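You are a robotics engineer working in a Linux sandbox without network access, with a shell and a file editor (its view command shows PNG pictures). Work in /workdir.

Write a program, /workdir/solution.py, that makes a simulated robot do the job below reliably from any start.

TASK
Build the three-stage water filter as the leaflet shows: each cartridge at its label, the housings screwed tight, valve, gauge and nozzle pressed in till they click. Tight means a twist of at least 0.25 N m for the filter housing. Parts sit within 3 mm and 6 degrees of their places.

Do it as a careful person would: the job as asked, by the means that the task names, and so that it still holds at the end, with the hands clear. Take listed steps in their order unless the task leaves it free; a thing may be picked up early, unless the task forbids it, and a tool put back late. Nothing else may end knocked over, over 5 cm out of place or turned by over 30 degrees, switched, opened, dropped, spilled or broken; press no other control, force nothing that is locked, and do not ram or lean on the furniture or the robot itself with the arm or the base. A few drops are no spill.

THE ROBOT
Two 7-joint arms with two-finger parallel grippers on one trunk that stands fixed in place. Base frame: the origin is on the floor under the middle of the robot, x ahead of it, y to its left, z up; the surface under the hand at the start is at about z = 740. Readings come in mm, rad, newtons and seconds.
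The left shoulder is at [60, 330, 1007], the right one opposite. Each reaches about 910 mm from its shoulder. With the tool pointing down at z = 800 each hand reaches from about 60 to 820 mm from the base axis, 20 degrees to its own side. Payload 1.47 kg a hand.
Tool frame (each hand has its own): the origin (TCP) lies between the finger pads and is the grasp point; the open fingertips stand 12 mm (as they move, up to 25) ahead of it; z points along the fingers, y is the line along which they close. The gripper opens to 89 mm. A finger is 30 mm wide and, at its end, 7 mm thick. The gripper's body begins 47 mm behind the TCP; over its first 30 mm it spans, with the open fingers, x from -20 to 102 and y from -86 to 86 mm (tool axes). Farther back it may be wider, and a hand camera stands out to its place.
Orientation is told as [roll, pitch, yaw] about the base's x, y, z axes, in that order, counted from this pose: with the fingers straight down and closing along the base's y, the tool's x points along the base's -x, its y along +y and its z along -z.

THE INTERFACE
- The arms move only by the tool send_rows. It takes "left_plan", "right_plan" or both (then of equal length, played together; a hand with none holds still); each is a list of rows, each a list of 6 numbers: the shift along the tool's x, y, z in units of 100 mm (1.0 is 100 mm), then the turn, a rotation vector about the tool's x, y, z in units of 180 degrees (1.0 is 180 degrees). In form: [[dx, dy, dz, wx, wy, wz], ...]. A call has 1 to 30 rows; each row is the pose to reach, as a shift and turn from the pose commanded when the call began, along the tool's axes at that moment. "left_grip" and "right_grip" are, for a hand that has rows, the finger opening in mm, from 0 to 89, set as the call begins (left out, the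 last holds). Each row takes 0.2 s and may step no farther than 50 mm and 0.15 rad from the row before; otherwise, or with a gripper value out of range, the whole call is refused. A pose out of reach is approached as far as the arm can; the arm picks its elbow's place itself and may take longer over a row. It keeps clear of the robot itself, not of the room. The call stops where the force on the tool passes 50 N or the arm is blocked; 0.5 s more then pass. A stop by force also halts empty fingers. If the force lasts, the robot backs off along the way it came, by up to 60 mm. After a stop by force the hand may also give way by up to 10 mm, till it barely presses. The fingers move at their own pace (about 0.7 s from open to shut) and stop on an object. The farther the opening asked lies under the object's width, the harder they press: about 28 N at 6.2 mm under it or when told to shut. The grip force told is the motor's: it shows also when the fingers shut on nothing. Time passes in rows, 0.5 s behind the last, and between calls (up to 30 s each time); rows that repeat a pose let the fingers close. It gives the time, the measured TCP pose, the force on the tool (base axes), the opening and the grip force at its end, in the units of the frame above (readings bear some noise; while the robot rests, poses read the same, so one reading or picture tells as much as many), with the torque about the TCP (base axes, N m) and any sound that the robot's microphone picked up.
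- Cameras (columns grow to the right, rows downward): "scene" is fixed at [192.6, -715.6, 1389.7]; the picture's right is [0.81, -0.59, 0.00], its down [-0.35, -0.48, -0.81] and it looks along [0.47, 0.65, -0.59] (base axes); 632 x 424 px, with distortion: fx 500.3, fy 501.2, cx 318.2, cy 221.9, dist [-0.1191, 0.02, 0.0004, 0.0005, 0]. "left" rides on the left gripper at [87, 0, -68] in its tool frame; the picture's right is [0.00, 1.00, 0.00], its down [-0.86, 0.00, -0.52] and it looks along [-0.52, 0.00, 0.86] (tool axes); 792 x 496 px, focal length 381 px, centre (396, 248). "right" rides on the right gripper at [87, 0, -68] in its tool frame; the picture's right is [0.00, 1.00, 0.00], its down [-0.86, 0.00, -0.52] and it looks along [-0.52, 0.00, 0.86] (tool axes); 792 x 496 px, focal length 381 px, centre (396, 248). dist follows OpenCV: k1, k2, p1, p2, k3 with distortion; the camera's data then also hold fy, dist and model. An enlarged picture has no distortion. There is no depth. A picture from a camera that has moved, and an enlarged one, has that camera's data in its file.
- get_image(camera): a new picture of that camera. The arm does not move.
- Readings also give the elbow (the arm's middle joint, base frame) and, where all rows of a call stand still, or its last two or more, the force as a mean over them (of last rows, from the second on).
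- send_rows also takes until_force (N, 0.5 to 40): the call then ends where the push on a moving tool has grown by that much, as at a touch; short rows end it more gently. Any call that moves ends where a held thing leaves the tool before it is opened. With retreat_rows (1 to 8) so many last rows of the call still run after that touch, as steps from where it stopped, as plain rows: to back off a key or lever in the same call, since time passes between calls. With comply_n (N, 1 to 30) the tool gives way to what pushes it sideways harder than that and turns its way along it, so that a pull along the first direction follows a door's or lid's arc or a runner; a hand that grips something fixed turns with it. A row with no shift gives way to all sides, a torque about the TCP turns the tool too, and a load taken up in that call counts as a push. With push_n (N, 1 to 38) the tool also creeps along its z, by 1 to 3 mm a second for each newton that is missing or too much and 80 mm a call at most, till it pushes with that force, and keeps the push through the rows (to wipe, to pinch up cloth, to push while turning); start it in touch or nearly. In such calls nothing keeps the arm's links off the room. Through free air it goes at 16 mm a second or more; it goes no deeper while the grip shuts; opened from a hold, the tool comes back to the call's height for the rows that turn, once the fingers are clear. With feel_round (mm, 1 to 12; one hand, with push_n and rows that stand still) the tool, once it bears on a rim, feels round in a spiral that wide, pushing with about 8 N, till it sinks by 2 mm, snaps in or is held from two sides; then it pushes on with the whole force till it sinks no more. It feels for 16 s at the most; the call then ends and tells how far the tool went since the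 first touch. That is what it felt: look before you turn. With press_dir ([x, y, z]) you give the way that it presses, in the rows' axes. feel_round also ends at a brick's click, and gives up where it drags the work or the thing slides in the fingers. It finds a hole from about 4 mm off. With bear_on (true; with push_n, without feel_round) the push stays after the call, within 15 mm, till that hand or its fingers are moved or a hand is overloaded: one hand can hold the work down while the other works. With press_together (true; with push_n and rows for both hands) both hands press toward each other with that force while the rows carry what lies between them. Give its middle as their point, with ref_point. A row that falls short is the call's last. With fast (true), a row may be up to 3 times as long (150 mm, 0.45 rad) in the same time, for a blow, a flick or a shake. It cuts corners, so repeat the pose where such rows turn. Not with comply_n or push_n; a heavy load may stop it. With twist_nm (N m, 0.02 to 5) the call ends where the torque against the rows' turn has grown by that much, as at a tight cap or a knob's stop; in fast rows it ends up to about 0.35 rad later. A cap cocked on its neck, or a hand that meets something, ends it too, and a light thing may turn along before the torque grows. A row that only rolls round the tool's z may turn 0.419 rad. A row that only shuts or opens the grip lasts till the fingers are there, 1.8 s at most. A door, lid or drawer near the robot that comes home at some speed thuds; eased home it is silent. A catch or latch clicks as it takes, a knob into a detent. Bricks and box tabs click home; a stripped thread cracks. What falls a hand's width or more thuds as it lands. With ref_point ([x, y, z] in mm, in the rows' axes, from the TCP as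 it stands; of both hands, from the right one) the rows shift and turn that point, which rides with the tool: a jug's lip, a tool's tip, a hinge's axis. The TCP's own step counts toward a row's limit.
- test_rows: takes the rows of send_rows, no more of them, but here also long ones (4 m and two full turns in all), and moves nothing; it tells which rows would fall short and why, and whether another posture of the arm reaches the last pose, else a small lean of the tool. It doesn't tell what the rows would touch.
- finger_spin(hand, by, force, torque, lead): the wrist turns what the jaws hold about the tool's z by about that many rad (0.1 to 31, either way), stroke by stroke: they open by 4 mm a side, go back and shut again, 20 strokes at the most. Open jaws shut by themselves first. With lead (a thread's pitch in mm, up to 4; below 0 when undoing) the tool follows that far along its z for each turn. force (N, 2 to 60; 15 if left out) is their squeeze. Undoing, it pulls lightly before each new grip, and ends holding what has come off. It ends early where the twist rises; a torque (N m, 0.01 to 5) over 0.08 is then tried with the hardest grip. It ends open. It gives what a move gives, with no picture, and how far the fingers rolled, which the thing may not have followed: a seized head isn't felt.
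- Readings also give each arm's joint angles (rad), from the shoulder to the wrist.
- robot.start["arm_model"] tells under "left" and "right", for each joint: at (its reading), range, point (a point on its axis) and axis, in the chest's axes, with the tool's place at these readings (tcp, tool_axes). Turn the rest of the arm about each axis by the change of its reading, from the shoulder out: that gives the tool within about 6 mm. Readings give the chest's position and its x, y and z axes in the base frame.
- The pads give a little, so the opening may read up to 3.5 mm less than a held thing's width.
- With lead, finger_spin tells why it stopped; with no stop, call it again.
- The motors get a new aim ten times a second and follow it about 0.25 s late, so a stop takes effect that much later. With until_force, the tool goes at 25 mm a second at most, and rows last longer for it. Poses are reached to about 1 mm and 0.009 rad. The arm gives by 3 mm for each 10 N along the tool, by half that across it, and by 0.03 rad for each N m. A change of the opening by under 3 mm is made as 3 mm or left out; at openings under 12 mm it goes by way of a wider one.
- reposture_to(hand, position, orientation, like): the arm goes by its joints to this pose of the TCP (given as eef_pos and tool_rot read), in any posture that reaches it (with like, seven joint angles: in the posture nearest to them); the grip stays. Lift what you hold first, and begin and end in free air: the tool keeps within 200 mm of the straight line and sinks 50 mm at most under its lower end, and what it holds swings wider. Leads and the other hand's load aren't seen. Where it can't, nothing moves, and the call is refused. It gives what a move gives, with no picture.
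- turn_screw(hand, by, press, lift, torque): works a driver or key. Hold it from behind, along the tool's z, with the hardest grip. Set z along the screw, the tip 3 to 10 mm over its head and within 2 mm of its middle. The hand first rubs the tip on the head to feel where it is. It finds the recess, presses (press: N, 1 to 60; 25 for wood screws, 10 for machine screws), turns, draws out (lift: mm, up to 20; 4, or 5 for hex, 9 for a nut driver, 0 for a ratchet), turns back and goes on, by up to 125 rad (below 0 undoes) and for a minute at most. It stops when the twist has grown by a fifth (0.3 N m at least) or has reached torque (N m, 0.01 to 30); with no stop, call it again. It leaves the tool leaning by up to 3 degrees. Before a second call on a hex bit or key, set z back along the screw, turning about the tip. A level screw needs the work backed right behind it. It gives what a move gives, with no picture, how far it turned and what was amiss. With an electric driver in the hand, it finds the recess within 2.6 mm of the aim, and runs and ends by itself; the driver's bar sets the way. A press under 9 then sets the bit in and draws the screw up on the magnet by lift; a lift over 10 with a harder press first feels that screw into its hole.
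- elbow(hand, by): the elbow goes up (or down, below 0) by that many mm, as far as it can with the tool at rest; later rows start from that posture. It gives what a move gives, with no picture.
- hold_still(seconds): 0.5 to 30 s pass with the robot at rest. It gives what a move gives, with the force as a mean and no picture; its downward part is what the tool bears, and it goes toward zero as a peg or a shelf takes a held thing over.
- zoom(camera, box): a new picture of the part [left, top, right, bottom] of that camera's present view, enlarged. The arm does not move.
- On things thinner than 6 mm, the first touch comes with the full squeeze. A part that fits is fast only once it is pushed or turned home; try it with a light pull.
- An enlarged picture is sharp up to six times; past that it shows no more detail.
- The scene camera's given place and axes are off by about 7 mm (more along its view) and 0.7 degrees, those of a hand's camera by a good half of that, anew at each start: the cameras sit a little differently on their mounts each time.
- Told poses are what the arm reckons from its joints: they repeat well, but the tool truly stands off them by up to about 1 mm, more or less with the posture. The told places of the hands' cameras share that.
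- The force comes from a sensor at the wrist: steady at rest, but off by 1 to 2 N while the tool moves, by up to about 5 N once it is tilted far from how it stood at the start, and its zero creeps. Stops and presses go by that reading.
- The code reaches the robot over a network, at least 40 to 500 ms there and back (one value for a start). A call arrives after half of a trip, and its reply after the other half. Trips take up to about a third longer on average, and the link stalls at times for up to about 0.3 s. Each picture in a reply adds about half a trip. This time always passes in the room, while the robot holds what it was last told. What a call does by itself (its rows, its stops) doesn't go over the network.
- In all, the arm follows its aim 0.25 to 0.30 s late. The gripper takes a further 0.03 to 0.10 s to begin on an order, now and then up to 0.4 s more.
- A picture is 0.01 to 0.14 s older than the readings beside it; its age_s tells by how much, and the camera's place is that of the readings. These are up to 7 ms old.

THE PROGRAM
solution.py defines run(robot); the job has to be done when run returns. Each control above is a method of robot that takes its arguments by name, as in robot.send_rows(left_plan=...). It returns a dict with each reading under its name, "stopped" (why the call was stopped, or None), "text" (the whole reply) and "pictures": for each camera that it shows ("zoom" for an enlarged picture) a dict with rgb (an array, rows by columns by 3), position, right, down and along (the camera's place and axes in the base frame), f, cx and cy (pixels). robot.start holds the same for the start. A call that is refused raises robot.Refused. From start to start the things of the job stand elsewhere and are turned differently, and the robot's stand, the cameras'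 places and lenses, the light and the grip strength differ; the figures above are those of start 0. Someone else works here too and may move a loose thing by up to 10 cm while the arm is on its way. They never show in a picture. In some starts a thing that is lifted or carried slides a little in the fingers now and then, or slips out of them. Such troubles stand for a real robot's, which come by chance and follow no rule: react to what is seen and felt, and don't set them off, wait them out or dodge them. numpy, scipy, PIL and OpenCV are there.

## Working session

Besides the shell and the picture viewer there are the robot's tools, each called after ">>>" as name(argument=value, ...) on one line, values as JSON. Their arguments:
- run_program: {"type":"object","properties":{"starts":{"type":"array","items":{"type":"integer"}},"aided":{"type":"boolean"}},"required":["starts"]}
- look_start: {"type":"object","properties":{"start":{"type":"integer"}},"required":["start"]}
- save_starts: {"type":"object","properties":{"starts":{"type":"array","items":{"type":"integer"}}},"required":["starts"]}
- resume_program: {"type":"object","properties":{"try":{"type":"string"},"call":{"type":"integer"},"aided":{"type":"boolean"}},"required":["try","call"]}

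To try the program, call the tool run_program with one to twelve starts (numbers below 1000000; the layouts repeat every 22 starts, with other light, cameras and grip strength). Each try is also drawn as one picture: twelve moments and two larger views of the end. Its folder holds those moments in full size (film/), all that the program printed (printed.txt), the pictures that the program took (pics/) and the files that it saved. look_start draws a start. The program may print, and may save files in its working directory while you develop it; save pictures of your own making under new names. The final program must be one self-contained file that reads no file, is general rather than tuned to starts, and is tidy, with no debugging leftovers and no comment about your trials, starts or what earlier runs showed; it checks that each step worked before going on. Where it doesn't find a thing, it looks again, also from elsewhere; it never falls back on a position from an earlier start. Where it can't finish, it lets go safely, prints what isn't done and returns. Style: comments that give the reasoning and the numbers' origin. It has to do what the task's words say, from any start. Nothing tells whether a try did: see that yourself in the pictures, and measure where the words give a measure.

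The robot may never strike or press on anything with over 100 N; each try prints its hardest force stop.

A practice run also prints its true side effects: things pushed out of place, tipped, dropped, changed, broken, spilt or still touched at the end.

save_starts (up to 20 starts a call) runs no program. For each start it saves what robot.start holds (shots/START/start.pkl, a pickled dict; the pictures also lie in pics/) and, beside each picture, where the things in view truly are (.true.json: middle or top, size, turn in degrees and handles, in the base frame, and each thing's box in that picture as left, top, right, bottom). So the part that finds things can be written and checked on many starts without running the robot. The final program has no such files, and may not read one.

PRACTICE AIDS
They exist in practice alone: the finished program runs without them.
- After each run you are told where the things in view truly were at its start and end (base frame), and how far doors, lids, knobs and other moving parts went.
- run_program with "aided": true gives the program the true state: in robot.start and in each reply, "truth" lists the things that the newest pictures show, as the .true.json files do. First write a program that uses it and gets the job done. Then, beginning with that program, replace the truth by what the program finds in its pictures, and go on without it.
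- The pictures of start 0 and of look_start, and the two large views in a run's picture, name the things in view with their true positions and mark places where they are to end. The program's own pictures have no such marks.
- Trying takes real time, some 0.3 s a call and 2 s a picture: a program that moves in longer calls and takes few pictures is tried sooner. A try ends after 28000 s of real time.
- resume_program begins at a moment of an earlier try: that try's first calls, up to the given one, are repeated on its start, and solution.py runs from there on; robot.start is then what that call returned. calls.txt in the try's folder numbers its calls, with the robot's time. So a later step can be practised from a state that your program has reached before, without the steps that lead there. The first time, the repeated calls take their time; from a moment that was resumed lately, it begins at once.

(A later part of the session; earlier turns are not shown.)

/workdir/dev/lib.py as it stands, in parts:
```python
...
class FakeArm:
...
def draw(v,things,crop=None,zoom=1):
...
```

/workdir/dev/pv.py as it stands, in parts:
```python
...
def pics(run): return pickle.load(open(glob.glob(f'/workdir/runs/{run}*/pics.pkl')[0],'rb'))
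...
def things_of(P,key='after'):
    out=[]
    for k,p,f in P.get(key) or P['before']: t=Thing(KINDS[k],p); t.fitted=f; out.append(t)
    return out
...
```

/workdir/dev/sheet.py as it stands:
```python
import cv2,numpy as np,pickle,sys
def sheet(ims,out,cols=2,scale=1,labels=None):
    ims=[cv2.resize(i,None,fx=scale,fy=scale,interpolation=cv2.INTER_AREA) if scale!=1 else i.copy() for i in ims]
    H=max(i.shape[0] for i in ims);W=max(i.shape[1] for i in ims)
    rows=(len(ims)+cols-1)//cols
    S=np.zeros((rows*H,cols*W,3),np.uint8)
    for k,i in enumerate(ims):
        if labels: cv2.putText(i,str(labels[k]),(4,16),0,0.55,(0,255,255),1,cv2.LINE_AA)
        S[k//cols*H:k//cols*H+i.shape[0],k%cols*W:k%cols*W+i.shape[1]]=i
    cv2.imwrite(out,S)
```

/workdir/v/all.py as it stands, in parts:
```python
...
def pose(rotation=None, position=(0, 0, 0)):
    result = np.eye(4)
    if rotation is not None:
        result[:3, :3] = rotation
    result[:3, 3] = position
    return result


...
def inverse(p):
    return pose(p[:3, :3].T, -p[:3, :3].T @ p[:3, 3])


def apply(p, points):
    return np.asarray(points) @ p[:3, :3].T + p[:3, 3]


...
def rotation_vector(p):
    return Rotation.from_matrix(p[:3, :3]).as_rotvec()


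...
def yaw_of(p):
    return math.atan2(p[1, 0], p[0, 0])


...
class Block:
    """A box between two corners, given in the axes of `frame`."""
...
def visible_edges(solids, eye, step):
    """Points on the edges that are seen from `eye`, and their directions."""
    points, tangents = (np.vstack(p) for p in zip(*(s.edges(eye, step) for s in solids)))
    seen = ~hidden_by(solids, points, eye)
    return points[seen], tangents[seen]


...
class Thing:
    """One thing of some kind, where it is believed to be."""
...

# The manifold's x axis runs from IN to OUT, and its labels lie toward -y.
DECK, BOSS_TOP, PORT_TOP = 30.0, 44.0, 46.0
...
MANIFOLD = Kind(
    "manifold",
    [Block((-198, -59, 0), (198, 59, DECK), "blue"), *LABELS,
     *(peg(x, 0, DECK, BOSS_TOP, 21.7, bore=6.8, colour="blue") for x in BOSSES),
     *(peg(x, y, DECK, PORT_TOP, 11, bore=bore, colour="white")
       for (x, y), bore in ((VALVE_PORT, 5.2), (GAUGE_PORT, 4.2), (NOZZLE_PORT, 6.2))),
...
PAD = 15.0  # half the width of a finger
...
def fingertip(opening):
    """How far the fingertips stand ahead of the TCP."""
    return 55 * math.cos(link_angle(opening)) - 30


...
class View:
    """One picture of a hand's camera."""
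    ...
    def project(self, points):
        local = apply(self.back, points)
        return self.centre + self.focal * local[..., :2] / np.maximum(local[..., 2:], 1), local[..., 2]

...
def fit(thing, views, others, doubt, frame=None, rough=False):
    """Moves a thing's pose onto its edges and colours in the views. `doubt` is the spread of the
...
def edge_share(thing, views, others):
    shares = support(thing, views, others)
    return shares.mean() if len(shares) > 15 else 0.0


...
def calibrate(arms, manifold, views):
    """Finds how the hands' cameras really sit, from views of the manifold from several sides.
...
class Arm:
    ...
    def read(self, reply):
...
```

```bash
cd /workdir && head -80 runs/051_start120/log.txt | cut -c1-260
```

```text
# 1 1s L send 1  [ 388.2   52.8 1110.3] F [ 0.  -0.2  0.2] Tz 0.0 w 88.8  
# 2 2s R send 4  [ 429.2 -318.2 1110.3] F [ 0.1 -0.4 -0.8] Tz 0.0 w 88.8  
# 3 5s R repo   [ 342.3 -407.6 1140.8] F [ 0.4  0.2 -0.5] Tz 0.0 w 88.8  
# 4 8s R repo   [ 249.6 -480.2 1129.6] F [ 0.2 -0.2 -0.4] Tz 0.0 w 88.8  
# 5 10s L repo   [ 497.2  283.1 1101.3] F [-0.4  0.1  0.1] Tz 0.04 w 88.8  
# 6 12s L repo   [ 439.9  560.6 1097.3] F [ 0.  -0.2  0.2] Tz 0.06 w 88.8  
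# 7 picture 0 left pictures_from
# 8 15s L repo   [ 741.   519.4 1097. ] F [ 0.  -0.5 -0.2] Tz 0.07 w 88.8  
# 9 picture 1 left pictures_from
# 10 18s L repo   [ 740.9  171.2 1097. ] F [-0.5 -0.5 -0.7] Tz 0.08 w 88.8  
# 11 picture 2 left pictures_from
# 12 21s L repo   [ 588.6  150.4 1131.9] F [-0.4 -0.1  0.1] Tz 0.05 w 88.8  
# 13 23s L repo   [ 440.2  170.1 1097.9] F [0.  0.  0.2] Tz 0.05 w 88.8  
# 14 picture 3 left pictures_from
# 15 25s L repo   [ 389.7  392.1 1109.1] F [-0.3 -0.3  0. ] Tz 0.01 w 88.8  
# 16 27s L repo   [ 249.8  479.7 1130.2] F [ 0.2 -0.2  0.4] Tz 0.01 w 88.8  
# 17 29s R repo   [ 441.  -559.8 1097.6] F [ 0.8 -0.3 -0.5] Tz 0.03 w 88.8  
# 18 picture 4 right pictures_from
# 19 32s R repo   [ 740.2 -520.8 1098.2] F [ 0.5  0.4 -1. ] Tz -0.03 w 88.8  
# 20 picture 5 right pictures_from
# 21 35s R repo   [ 741.4 -171.4 1097.2] F [ 0.  -0.2  0. ] Tz 0.02 w 88.8  
# 22 picture 6 right pictures_from
# 23 38s R repo   [ 589.8 -151.3 1131.7] F [ 0.1  0.  -0.3] Tz 0.0 w 88.8  
# 24 40s R repo   [ 441.  -170.1 1097.6] F [ 0.2 -0.2 -0.4] Tz 0.02 w 88.8  
# 25 picture 7 right pictures_from
# 26 44s R repo   [ 549.9 -145.2 1051.9] F [-0.1 -0.1 -0.3] Tz -0.01 w 88.8  
# 27 46s R repo   [ 642.1 -134.4  933. ] F [ 0.3 -0.2  0. ] Tz 0.01 w 88.8  
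# 28 picture 8 right pictures_from
# 29 49s R repo   [563.9 -80.7 922.8] F [ 0.3 -0.2 -0.2] Tz 0.03 w 88.8  
# 30 picture 9 right pictures_from
# 31 52s R repo   [ 702.8 -137.2  960.5] F [ 0.3 -0.1 -0.3] Tz 0.0 w 88.8  
# 32 54s R repo   [693.8 -81.4 933.3] F [-0.2 -0.2 -0.4] Tz 0.0 w 88.8  
# 33 picture 10 right pictures_from
# 34 58s R repo   [641.1 -27.3 934. ] F [0.3 0.2 0.3] Tz 0.0 w 88.8  
# 35 picture 11 right pictures_from
# 36 61s R repo   [ 525.7 -371.8 1107.3] F [-0.2 -0.1  0. ] Tz 0.01 w 88.8  
# 37 63s R repo   [ 251.1 -480.3 1129.6] F [ 0.3 -0.3  0. ] Tz 0.0 w 88.8  
# 38 66s L repo   [ 548.   354.7 1124.4] F [-0.3 -0.3  0.6] Tz 0.01 w 88.8  
# 39 68s L repo   [640.2 -34.3 932.8] F [-0.1 -0.2  0.3] Tz 0.01 w 88.8  
# 40 picture 12 left pictures_from
# 41 72s L repo   [668.5  31.1 952.9] F [-0.4 -0.6  0.1] Tz 0.05 w 88.8  
# 42 74s L repo   [562.6  19.3 922.6] F [ 0.1 -0.3  0.4] Tz 0.09 w 88.8  
# 43 picture 13 left pictures_from
# 44 77s L repo   [691.5  71.1 954.7] F [0.3 0.1 0.3] Tz 0.02 w 88.8  
# 45 78s L repo   [687.4  45.  933. ] F [ 0.2 -0.3  0.8] Tz 0.01 w 88.8  
# 46 picture 14 left pictures_from
# 47 81s L repo   [641.1  72.2 933.7] F [ 0.  -0.2  0.5] Tz 0.01 w 88.8  
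# 48 picture 15 left pictures_from
> take_stock
  # 49 105s L repo   [ 511.   387.8 1098.1] F [ 0.1 -0.2  0.7] Tz 0.0 w 88.8  
  # 50 108s L repo   [ 249.3  480.3 1129.2] F [ 0.4 -0.1  0.6] Tz 0.0 w 88.8  
  # 51 110s R repo   [ 427.8 -418.  1055.1] F [ 0.4 -0.3 -0.2] Tz 0.05 w 88.8  
  # 52 112s R repo   [ 417.9 -454.8  933.7] F [ 0.  -0.4 -0.8] Tz 0.05 w 88.8  
  # 53 picture 16 right pictures_from
  # 54 115s R repo   [ 540.9 -454.6  944.5] F [-0.3 -0.3 -0.3] Tz 0.0 w 88.8  
  # 55 picture 17 right pictures_from
  # 56 119s R repo   [ 492.6 -406.5  944.9] F [ 0.2 -0.3 -0.1] Tz 0.0 w 88.8  
  # 57 picture 18 right pictures_from
  # 58 122s R repo   [ 474.1 -470.8  933.7] F [ 0.  -0.1 -0.5] Tz 0.01 w 88.8  
  # 59 picture 19 right pictures_from
  # 60 125s R repo   [ 581.7 -409.2  944.4] F [-0.4 -0.3 -0.2] Tz 0.0 w 88.8  
  # 61 picture 20 right pictures_from
  # 62 128s R repo   [ 515.2 -391.   944.4] F [ 0.5 -0.1 -0.3] Tz 0.01 w 88.8  
  # 63 picture 21 right pictures_from
< take_stock missing []
==  0 seal ring call 63 t 128 cpu 27
> take seal ring
  > come_to seal ring
    # 64 134s R send 1 {'right_grip': 20.0} [ 515.7 -391.2  944.5] F [ 0.5 -0.2 -0.4] Tz 0.01 w 19.5  
    # 65 136s R repo   [ 531.1 -300.   903.4] F [-0.6  0.2 -0.5] Tz 0.0 w 19.5  
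    # 66 137s R send 2  [ 531.  -300.2  858.8] F [ 0.   0.  -0.3] Tz 0.01 w 19.5  
    # 67 picture 22 right come_to
    gone? seal holder False moved 1.9 err [-1.   0.7  0.5] tilt 0/0 yaw -8/-98.0
  < come_to right lean 0/0 cost 0.8 w 6 s 0 o 20 back 0/0 err [-1.8  1.2  0. ] tilt 0/0 yaw 0/-98.0
  > cock seal ring
    # 68 139s R send 1 {'right_grip': 66.0} [ 531.1 -300.4  859.1] F [ 0.  -0.1 -0.3] Tz 0.01 w 66.4  
    # 69 140s R send 3  [ 545.8 -300.6  849.9] F [0.3 0.1 0.2] Tz -0.01 w 66.4  
    # 70 146s R send 27 {'until_force': 5} [ 546.3 -301.1  782.8] F [-0.2  0.1 -0.2] Tz 0.0 w 66.4  
    # 71 148s R send 3  [ 554.4 -301.3  783.6] F [ 0.   0.  -0.6] Tz 0.0 w 66.4  
    # 72 151s R send 11  [ 549.2 -300.8  797.3] F [ 0.6  0.  -0.4] Tz 0.0 w 66.4  
```

```bash
cd /workdir && cat dev/lib.py; cat dev/t42.py; cat dev/pv.py
```

```text
import sys,pickle,time,glob,os
sys.path.insert(0,'/workdir/dev')
from sheet import sheet
PARTS=sorted(glob.glob('/workdir/src/p*.py'))
exec(compile(''.join(open(p).read() for p in PARTS),'/workdir/v/all.py','exec')); open('/workdir/v/all.py','w').write(''.join(open(p).read() for p in PARTS))
np.set_printoptions(precision=2,suppress=True,linewidth=170)
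def load(n):
    L=pickle.load(open(f'/workdir/data/s{n}.pkl','rb')); T={}
    for l in L:
        for t in l[4] or []: T[(t['name'],tuple(t['centre']))]=t
    return L[:-1],L[-1][3],list(T.values())
class FakeArm:
    def __init__(s,h): s.name=h; s.mounting=np.eye(4)
def views_of(L):
    arms={h:FakeArm(h) for h in('left','right')}; V=[]
    for tag,h,p,r,_ in L:
        a=arms[h]; a.pose=pose(Rotation.from_euler('xyz',r[h+'_tool_rot']).as_matrix()@TOOL_DOWN,r[h+'_eef_pos']); a.opening=r[h+'_grip_width']
        v=View(p,a); v.tag=tag; v.rgb=p['rgb']; V.append(v)
    return arms,V
def draw(v,things,crop=None,zoom=1):
    im=np.ascontiguousarray(v.rgb[...,::-1]).copy()
    if zoom!=1: im=cv2.resize(im,None,fx=zoom,fy=zoom,interpolation=cv2.INTER_CUBIC)
    for t in things:
        e=Edges(t,v,[o for o in things if o is not t]); d,w=e.nearest(3)
        for u,dd,ww in zip(e.pixels,d,w):
            u=(u+.5)*zoom-.5; cv2.circle(im,(int(u[0]*16),int(u[1]*16)),14,(0,255,0) if ww>.4 and abs(dd)<1.5 else (255,0,255),-1,cv2.LINE_AA,4)
    if crop is not None:
        c=(v.project(np.array([crop[0]]))[0][0]*zoom).astype(int); h=crop[1]
        im=cv2.copyMakeBorder(im,2*h,2*h,2*h,2*h,0); c=np.clip(c,-h,np.array(v.size)*zoom+h-1).astype(int)+2*h; im=im[c[1]-h:c[1]+h,c[0]-h:c[0]+h].copy()
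    return im
"""replays measure_load on recorded pictures: t42.py name runs..."""
exec(open('/workdir/dev/pv.py').read().split("\nif __name__")[0])
name=sys.argv[1]; E=[]
for d in sorted(glob.glob('/workdir/runs/0[4-9]*/pics.pkl')):
    r=d.split('/')[-2]
    if r<'042': continue
    for i,P in enumerate(pics(r)):
        if P['where'] not in('aim','push_past_seal') or P['load'] is None or not P['truth']: continue
        T=things_of(P,'before'); t=T[P['load']]
        if name not in t.kind.name: continue
        tr=[x for x in P['truth'] if x['name']==t.kind.name]
        if not tr: continue
        c=min(tr,key=lambda x:np.linalg.norm(np.array(x['centre'])-t.middle)); v=view_of(P); a=v.arm; a.load=t; a.held=inverse(a.pose)@t.pose
        h=Hands.__new__(Hands); h.things=T; out=[]
        p0=t.pose.copy(); e0=t.middle-c['centre']
        h.measure_load(a,v); e=t.middle-c['centre']; tl=math.degrees(tilt_of(t.pose)); sh=edge_share(t,[v],T)
        t.pose=raised(p0,-e0[2]); h.measure_load(a,v,True); e2=t.middle-c['centre']
        print(r,i,P['where'][:4],'lean',round(math.degrees(math.acos(-a.pose[2,2]))),'before',e0,'after',e,f"tilt {tl:.0f}/{c['tilt']} share {sh:.2f} | felt",e2,f'tilt {math.degrees(tilt_of(t.pose)):.0f}'); E.append(e)
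print(np.sqrt((np.array(E)**2).mean(0)))
"""pv.py run idx[:zoom] ... : overlays of the beliefs after each picture"""
exec(open('/workdir/dev/lib.py').read())
KINDS={k.name:k for k in [MANIFOLD,*STOCK]}
def pics(run): return pickle.load(open(glob.glob(f'/workdir/runs/{run}*/pics.pkl')[0],'rb'))
def view_of(P,mounting=None):
    a=FakeArm(P['arm']); a.pose,a.opening,a.mounting=P['pose'],P['opening'],P['mounting'] if mounting is None else mounting; p=dict(P['pic']); p['rgb']=cv2.imdecode(p['rgb'],1)
    v=View(p,a); v.rgb=p['rgb']; return v
def things_of(P,key='after'):
    out=[]
    for k,p,f in P.get(key) or P['before']: t=Thing(KINDS[k],p); t.fitted=f; out.append(t)
    return out
if __name__=='__main__':
    L=pics(sys.argv[1]); ims=[]; raw='raw' in sys.argv; lab=[a for a in sys.argv[2:] if a!='raw']
    for a in lab:
        P=L[int(a.split(':')[0])]; v=view_of(P); T=[] if raw else things_of(P)
        if ':' in a:
            z=int(a.split(':')[1]); im=draw(v,T,None,z); cx,cy=(int(x) for x in (a.split(':')[2:] or (396,300)))
            im=im[max(0,cy*z-248):cy*z+248,max(0,cx*z-396):cx*z+396]
        else: im=draw(v,T)
        ims.append(im)
    sheet(ims,'/workdir/v/a.png',cols=2,labels=lab)
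```

```bash
cd /workdir && cat > dev/t43.py <<'EOF'
"""replays the calibration on recorded runs; compares to truth"""
exec(open('/workdir/dev/pv.py').read().split("\nif __name__")[0])
def calib_views(L):
    arms={h:FakeArm(h) for h in('left','right')}; V=[]
    for P in L:
        if P['where']!='pictures_from' or np.abs(P['mounting']-np.eye(4)).max()>0: break
        a=arms[P['arm']]; a.pose,a.opening=P['pose'],P['opening']; p=dict(P['pic']); p['rgb']=cv2.imdecode(p['rgb'],1)
        v=View(p,a); v.rgb=p['rgb']; v.P=P; V.append(v)
    return arms,V
def tw(m): return np.r_[m[:3,3],np.degrees(rotation_vector(m))]
if __name__=='__main__':
  for r in sys.argv[1:]:
    L=pics(r); arms,V=calib_views(L)
    M=things_of(V[-1].P,'before')[0]
    tr=[t for v in V for t in v.P['truth'] or [] if t['name']=='manifold'][0]
    calibrate(list(arms.values()),M,V)
    print(r,'M err',M.pose[:2,3]-tr['centre'][:2],round(math.degrees(yaw_of(M.pose)),2),tr['yaw'],'L',tw(arms['left'].mounting),'R',tw(arms['right'].mounting))
    print('   share',np.array([edge_share(M,[v],[]) for v in V]))
EOF
python3 dev/t43.py 042_start1 046_start2 047_start5 047_start8 048 049 050_start116 050_start130 051_start120 051_start129 051_start131
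```

```text
Traceback (most recent call last):
  File "/workdir/dev/t43.py", line 15, in <module>
    tr=[t for v in V for t in v.P['truth'] or [] if t['name']=='manifold'][0]
       ~~~~~~~~~~~~~~~~~~~~~~~~~~~~~~~~~~~~~~~~~~~~~~~~~~~~~~~~~~~~~~~~~~~^^^
IndexError: list index out of range
```

```bash
cd /workdir && python3 - <<'EOF'
exec(open('/workdir/dev/pv.py').read().split("\nif __name__")[0])
L=pics('051_start120')
print([ (t['name'],t['centre'],t['yaw']) for t in L[9]['truth']])
EOF
```

```text
[('seal ring', [557.0, -302.0, 760.0], -98.0), ('core tube', [495.0, -453.0, 790.0], -67.0), ('sediment cartridge', [624.0, 291.0, 776.0], 37.0), ('seal ring', [646.0, -314.0, 760.0], -98.0), ('carbon cartridge', [768.0, 238.0, 776.0], -62.0), ('seal ring', [736.0, -326.0, 760.0], -98.0), ('core tube', [587.0, -415.0, 790.0], -67.0), ('resin cartridge', [437.0, 201.0, 776.0], -179.0), ('filter housing', [385.0, 271.0, 767.0], -43.0), ('filter housing', [595.0, 461.0, 767.0], 42.0), ('filter housing', [704.0, 389.0, 767.0], -58.0), ('inlet valve', [803.0, -75.0, 753.0], -93.0), ('pressure gauge', [871.0, -113.0, 762.0], 8.0), ('outlet nozzle', [767.0, -215.0, 747.0], 93.0), ('fitting block', [745.0, -126.0, 751.0], 178.0), ('seal holder', [646.0, -314.0, 750.0], -98.0)]
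```

```bash
cd /workdir && sed -i "/tr=\[t for v in V/d; s/'M err',M.pose\[:2,3\]-tr\['centre'\]\[:2\],round(math.degrees(yaw_of(M.pose)),2),tr\['yaw'\]/'M',M.pose[:2,3],round(math.degrees(yaw_of(M.pose)),2)/" dev/t43.py && python3 dev/t43.py 042_start1 046_start2 047_start5 047_start8 048 049 050_start116 050_start130 051_start120 051_start129 051_start131
```

```text
042_start1 M [640.92  70.78] -90.01 L [ 0.78  0.48 -4.86 -0.42 -0.07  0.1 ] R [-1.45  3.89  3.83 -0.25  0.15  0.07]
   share [0.66 0.79 0.79 0.77 0.37 0.49 0.66 0.72 0.56 0.75 0.82 0.74 0.55 0.66 0.77 0.75 0.74 0.81 0.83 0.76 0.   0.36 0.71 0.71 0.65 0.78 0.82 0.75 0.72 0.79 0.75 0.69]
046_start2 M [ 640.55 -130.49] -90.01 L [-0.25  2.3  -3.53  0.37 -0.37 -0.01] R [-1.84  0.74  5.34  0.3  -0.07  0.24]
   share [0.   0.44 0.75 0.78 0.68 0.61 0.75 0.8  0.77 0.69 0.69 0.81 0.79 0.81 0.82 0.84]
047_start5 M [639.72 -29.3 ] -89.99 L [ 1.55 -3.27 -3.19 -0.26  0.21  0.08] R [ 0.37  0.82 -9.92  0.29 -0.15 -0.33]
   share [0.6  0.69 0.73 0.75 0.65 0.61 0.75 0.79 0.78 0.82 0.75 0.84 0.79 0.48 0.62 0.68]
047_start8 M [ 609.68 -319.9 ] 90.08 L [ 3.31 -1.61  2.34 -0.16  0.34  0.12] R [ 1.03  3.05  2.74  0.11  0.18 -0.14]
   share [0.   0.   0.68 0.62 0.79 0.77 0.76 0.77 0.78 0.8  0.78 0.77 0.77 0.78 0.74 0.83]
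048 M [639.75 -29.56] -90.0 L [ 1.43  1.44 -4.65  0.09  0.16 -0.  ] R [ 3.53  1.64  3.87  0.22 -0.14 -0.06]
   share [0.65 0.78 0.82 0.83 0.63 0.66 0.76 0.78 0.78 0.69 0.73 0.84 0.81 0.84 0.78 0.81]
049 M [639.97  70.25] -90.05 L [-0.31 -0.63 -4.1   0.1   0.36  0.09] R [ 0.51  0.35  2.09 -0.49  0.22  0.17]
   share [0.55 0.77 0.71 0.77 0.34 0.44 0.74 0.78 0.73 0.72 0.8  0.7  0.79 0.8  0.66 0.77]
050_start116 M [639.44 -80.08] -90.06 L [-0.25  0.52 -4.32 -0.23 -0.05 -0.07] R [ 2.09 -0.04 -0.92  0.11 -0.48 -0.47]
   share [0.57 0.69 0.78 0.8  0.59 0.55 0.72 0.74 0.73 0.71 0.67 0.81 0.78 0.75 0.65 0.69]
050_start130 M [639.9   70.34] -90.04 L [ 1.15 -2.13  4.88  0.24  0.02  0.12] R [0.17 4.13 2.97 0.18 0.33 0.11]
   share [0.66 0.77 0.75 0.76 0.39 0.45 0.71 0.77 0.72 0.7  0.77 0.72 0.8  0.72 0.69 0.78]
051_start120 M [638.9  -29.16] -90.15 L [-3.66  0.9  -0.09 -0.16  0.18 -0.09] R [-1.95  6.7   9.82  0.09  0.23 -0.02]
   share [0.58 0.75 0.75 0.81 0.32 0.33 0.73 0.82 0.7  0.52 0.71 0.7  0.63 0.77 0.7  0.81]
051_start129 M [640.08 -30.14] -90.07 L [-4.56  1.72 -1.86 -0.11 -0.38  0.33] R [-0.25 -0.16 -3.96  0.06 -0.36  0.17]
   share [0.57 0.74 0.78 0.79 0.49 0.53 0.75 0.76 0.18 0.83 0.71 0.61 0.81 0.83 0.73 0.78]
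051_start131 M [639.68 -31.12] -90.04 L [-1.88  0.24  2.17 -0.21  0.11  0.21] R [ 2.01  0.15 -7.    0.32 -0.07  0.13]
   share [0.38 0.72 0.78 0.8  0.61 0.62 0.7  0.78 0.77 0.8  0.7  0.83 0.81 0.73 0.76 0.84]
```

```bash
cd /workdir && cat > dev/t44.py <<'EOF'
exec(open('/workdir/dev/t43.py').read().split("\nif __name__")[0])
L=pics(sys.argv[1]); arms,V=calib_views(L)
M=things_of(V[-1].P,'before')[0]
calibrate(list(arms.values()),M,V)
sheet([draw(V[int(i)],[M]) for i in sys.argv[2:]],'/workdir/v/a.png',cols=2,labels=sys.argv[2:])
EOF
python3 dev/t44.py 051_start129 8 9 10 11
```

```text
(no output)
```

View /workdir/v/a.png

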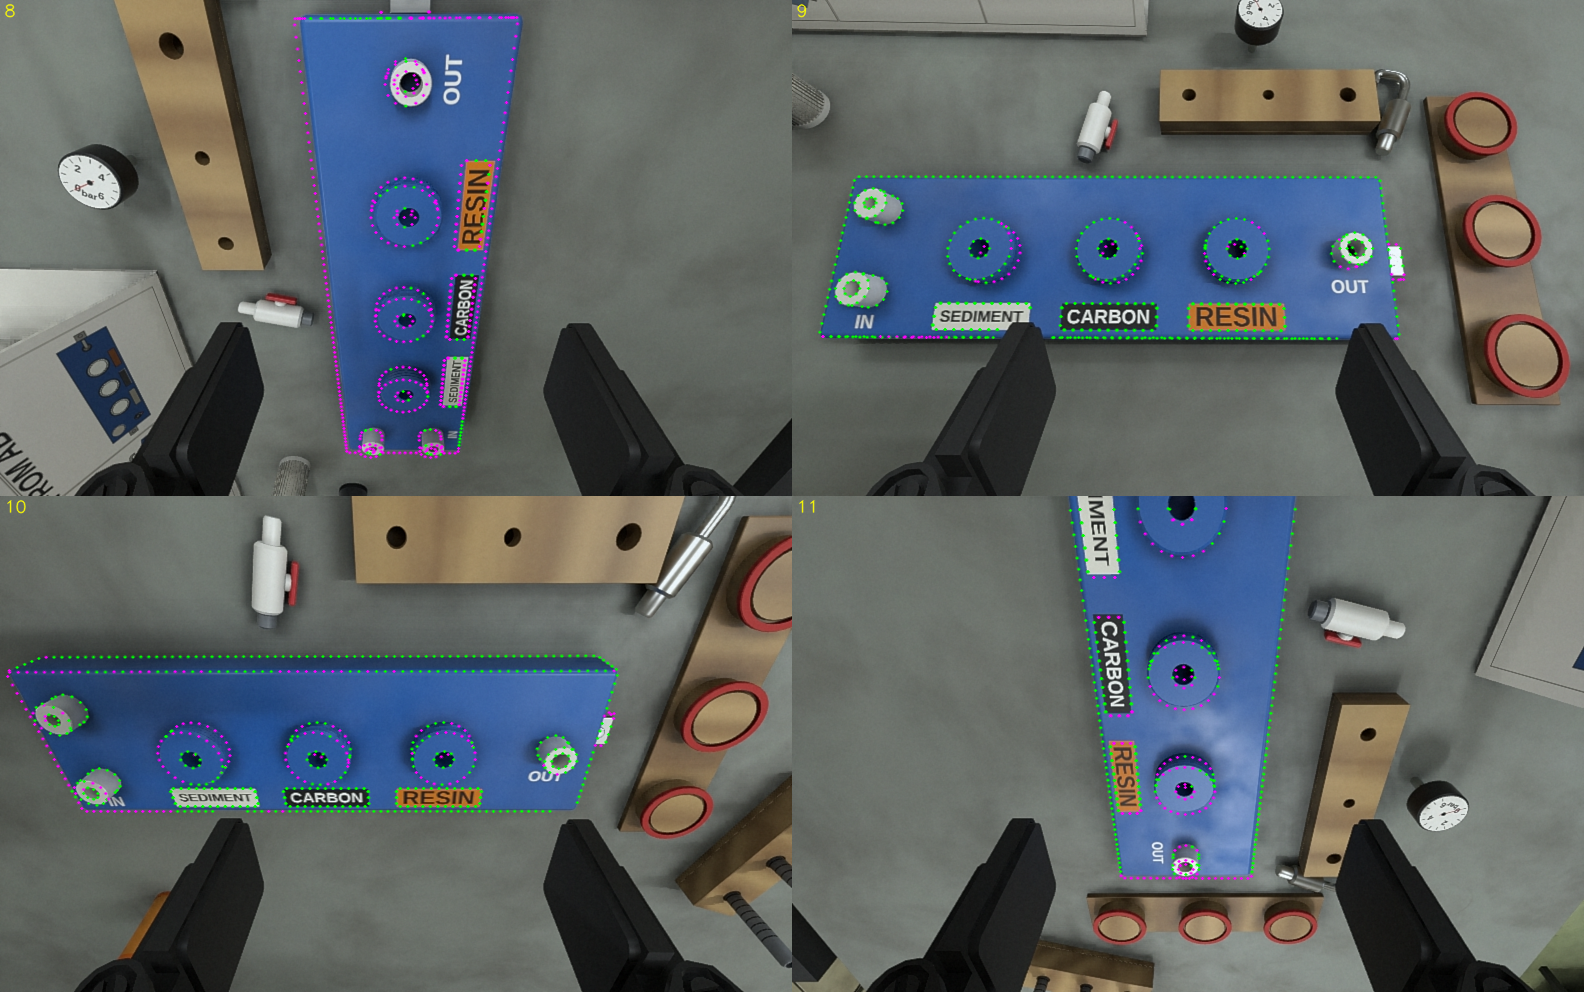

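```bash
cd /workdir && cat > dev/t45.py <<'EOF'
exec(open('/workdir/dev/t43.py').read().split("\nif __name__")[0])
for r in sys.argv[1:]:
    L=pics(r); arms,V=calib_views(L)
    M=things_of(V[-1].P,'before')[0]
    calibrate(list(arms.values()),M,V)
    print(r,M.pose[:2,3])
    for i,v in enumerate(V):
        if i<8: continue
        m=Thing(MANIFOLD,M.pose); s0=edge_share(m,[v],[])
        fit(m,[v],[],(3,3,2,0.01,0.01,0.01))
        for _ in range(2): fit(m,[v],[],(1,1,1,0.004,0.004,0.004))
        print(i,v.arm.name,f'{s0:.2f}->{edge_share(m,[v],[]):.2f}',m.middle-M.middle,np.degrees(rotation_vector(m.pose@inverse(M.pose))),'yaw',round(math.degrees(yaw_of(v.tool))),'age',v.P['pic'].get('age_s'))
EOF
python3 dev/t45.py 051_start129 051_start120 051_start131 047_start5
```

```text
051_start129 [640.08 -30.14]
8 right 0.18->0.75 [-2.64  0.22 -1.48] [-0.35  0.33 -0.05] yaw -90 age 0.022
9 right 0.83->0.84 [-0.15 -0.09 -0.06] [0.08 0.57 0.07] yaw 0 age 0.046
10 right 0.71->0.75 [-0.53 -0.44 -0.84] [-0.    0.33 -0.11] yaw 0 age 0.046
11 right 0.61->0.85 [-0.44  1.45 -0.84] [ 0.21  0.18 -0.07] yaw 90 age 0.027
12 left 0.81->0.82 [0.15 0.09 0.41] [-0.03  0.1  -0.01] yaw -90 age 0.035
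13 left 0.83->0.83 [0.04 0.19 0.15] [0.04 0.63 0.04] yaw 0 age 0.046
14 left 0.73->0.77 [0.64 0.24 0.74] [0.16 0.1  0.03] yaw 60 age 0.033
15 left 0.78->0.79 [ 0.07 -0.06  0.1 ] [-0.    0.8   0.09] yaw 120 age 0.016
051_start120 [638.9  -29.16]
8 right 0.70->0.82 [-0.3  -1.35 -0.35] [-0.08  0.44 -0.02] yaw -90 age 0.132
9 right 0.52->0.84 [-1.36 -0.33 -0.1 ] [ 0.08  0.79 -0.13] yaw 0 age 0.126
10 right 0.71->0.76 [ 0.3  -0.12 -0.07] [-0.16  0.35  0.02] yaw 0 age 0.119
11 right 0.70->0.86 [-0.88  0.18 -0.46] [ 0.21  0.09 -0.01] yaw 90 age 0.118
12 left 0.63->0.83 [ 1.05 -0.25  0.58] [0.05 0.16 0.17] yaw -90 age 0.107
13 left 0.77->0.80 [-0.19  0.08 -0.08] [0.1  0.87 0.06] yaw 0 age 0.124
14 left 0.70->0.76 [1.16 0.03 0.9 ] [0.16 0.32 0.13] yaw 30 age 0.114
15 left 0.81->0.84 [ 0.63 -0.23  0.07] [0.13 0.13 0.14] yaw 90 age 0.125
051_start131 [639.68 -31.12]
8 right 0.77->0.77 [-0.06  0.    0.04] [-0.08  0.36  0.05] yaw -90 age 0.043
9 right 0.80->0.81 [-0.13  0.17  0.07] [-0.02  0.64 -0.01] yaw 0 age 0.035
10 right 0.70->0.72 [ 0.24 -0.13  0.21] [-0.04  0.36  0.02] yaw 0 age 0.028
11 right 0.83->0.84 [0.01 0.16 0.12] [0.19 0.06 0.05] yaw 90 age 0.02
12 left 0.81->0.82 [ 0.06  0.01 -0.35] [0.19 0.07 0.01] yaw -90 age 0.046
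13 left 0.73->0.84 [-0.32 -0.8   0.07] [-0.05  0.76 -0.19] yaw 0 age 0.03
14 left 0.76->0.75 [ 0.38 -0.11  0.2 ] [0.15 0.38 0.02] yaw 30 age 0.027
15 left 0.84->0.84 [-0.02 -0.14 -0.42] [0.01 0.02 0.03] yaw 90 age 0.02
047_start5 [639.72 -29.3 ]
8 right 0.78->0.81 [ 0.12 -0.84  0.19] [ 0.08  0.2  -0.04] yaw -90 age 0.035
9 right 0.82->0.83 [-0.07 -0.49  0.07] [ 0.08  0.91 -0.05] yaw 0 age 0.02
10 right 0.75->0.76 [-0.02 -0.71  0.35] [ 0.05  0.4  -0.01] yaw 0 age 0.04
11 right 0.84->0.86 [-0.24 -0.78 -0.38] [ 0.13  0.   -0.04] yaw 90 age 0.021
12 left 0.79->0.81 [0.15 0.19 0.29] [0.06 0.25 0.12] yaw -90 age 0.044
13 left 0.48->0.81 [-1.45  0.08 -0.1 ] [ 0.02  0.52 -0.06] yaw 0 age 0.03
14 left 0.62->0.73 [0.77 0.65 0.26] [ 0.41 -0.14 -0.05] yaw 30 age 0.04
15 left 0.68->0.75 [ 0.32  0.62 -0.45] [0.31 0.07 0.12] yaw 90 age 0.018
```

```bash
cd /workdir; cat > dev/t46.py <<'EOF'
exec(open('/workdir/dev/t43.py').read().split("\nif __name__")[0])
ims=[]
for r in sys.argv[1:]:
    L=pics(r); arms,V=calib_views(L)
    M=things_of(V[-1].P,'before')[0]
    calibrate(list(arms.values()),M,V)
    v=V[11]; z=4
    im=cv2.resize(np.ascontiguousarray((255*(v.rgb[...,::-1]/255.)**0.55).astype(np.uint8)),None,fx=z,fy=z,interpolation=cv2.INTER_CUBIC)
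    o=v.P['opening']; tip=fingertip(o)
    S=[Block((-PAD,s*o/2,tip-44),(PAD,s*(o/2+7),tip)) for s in(-1,1)]
    pts,_=visible_edges(S,apply(inverse(v.tool),v.eye),1.5)
    for u in v.project(apply(v.tool,pts))[0]:
        u=(u+.5)*z-.5; cv2.circle(im,(int(u[0]*16),int(u[1]*16)),14,(0,255,0),-1,cv2.LINE_AA,4)
    ims+=[im[300*z:490*z,110*z:300*z],im[300*z:490*z,492*z:682*z]]
sheet(ims,'/workdir/v/a.png',cols=2)
EOF
python3 dev/t46.py 051_start131 051_start129
```

```text
(no output)
```

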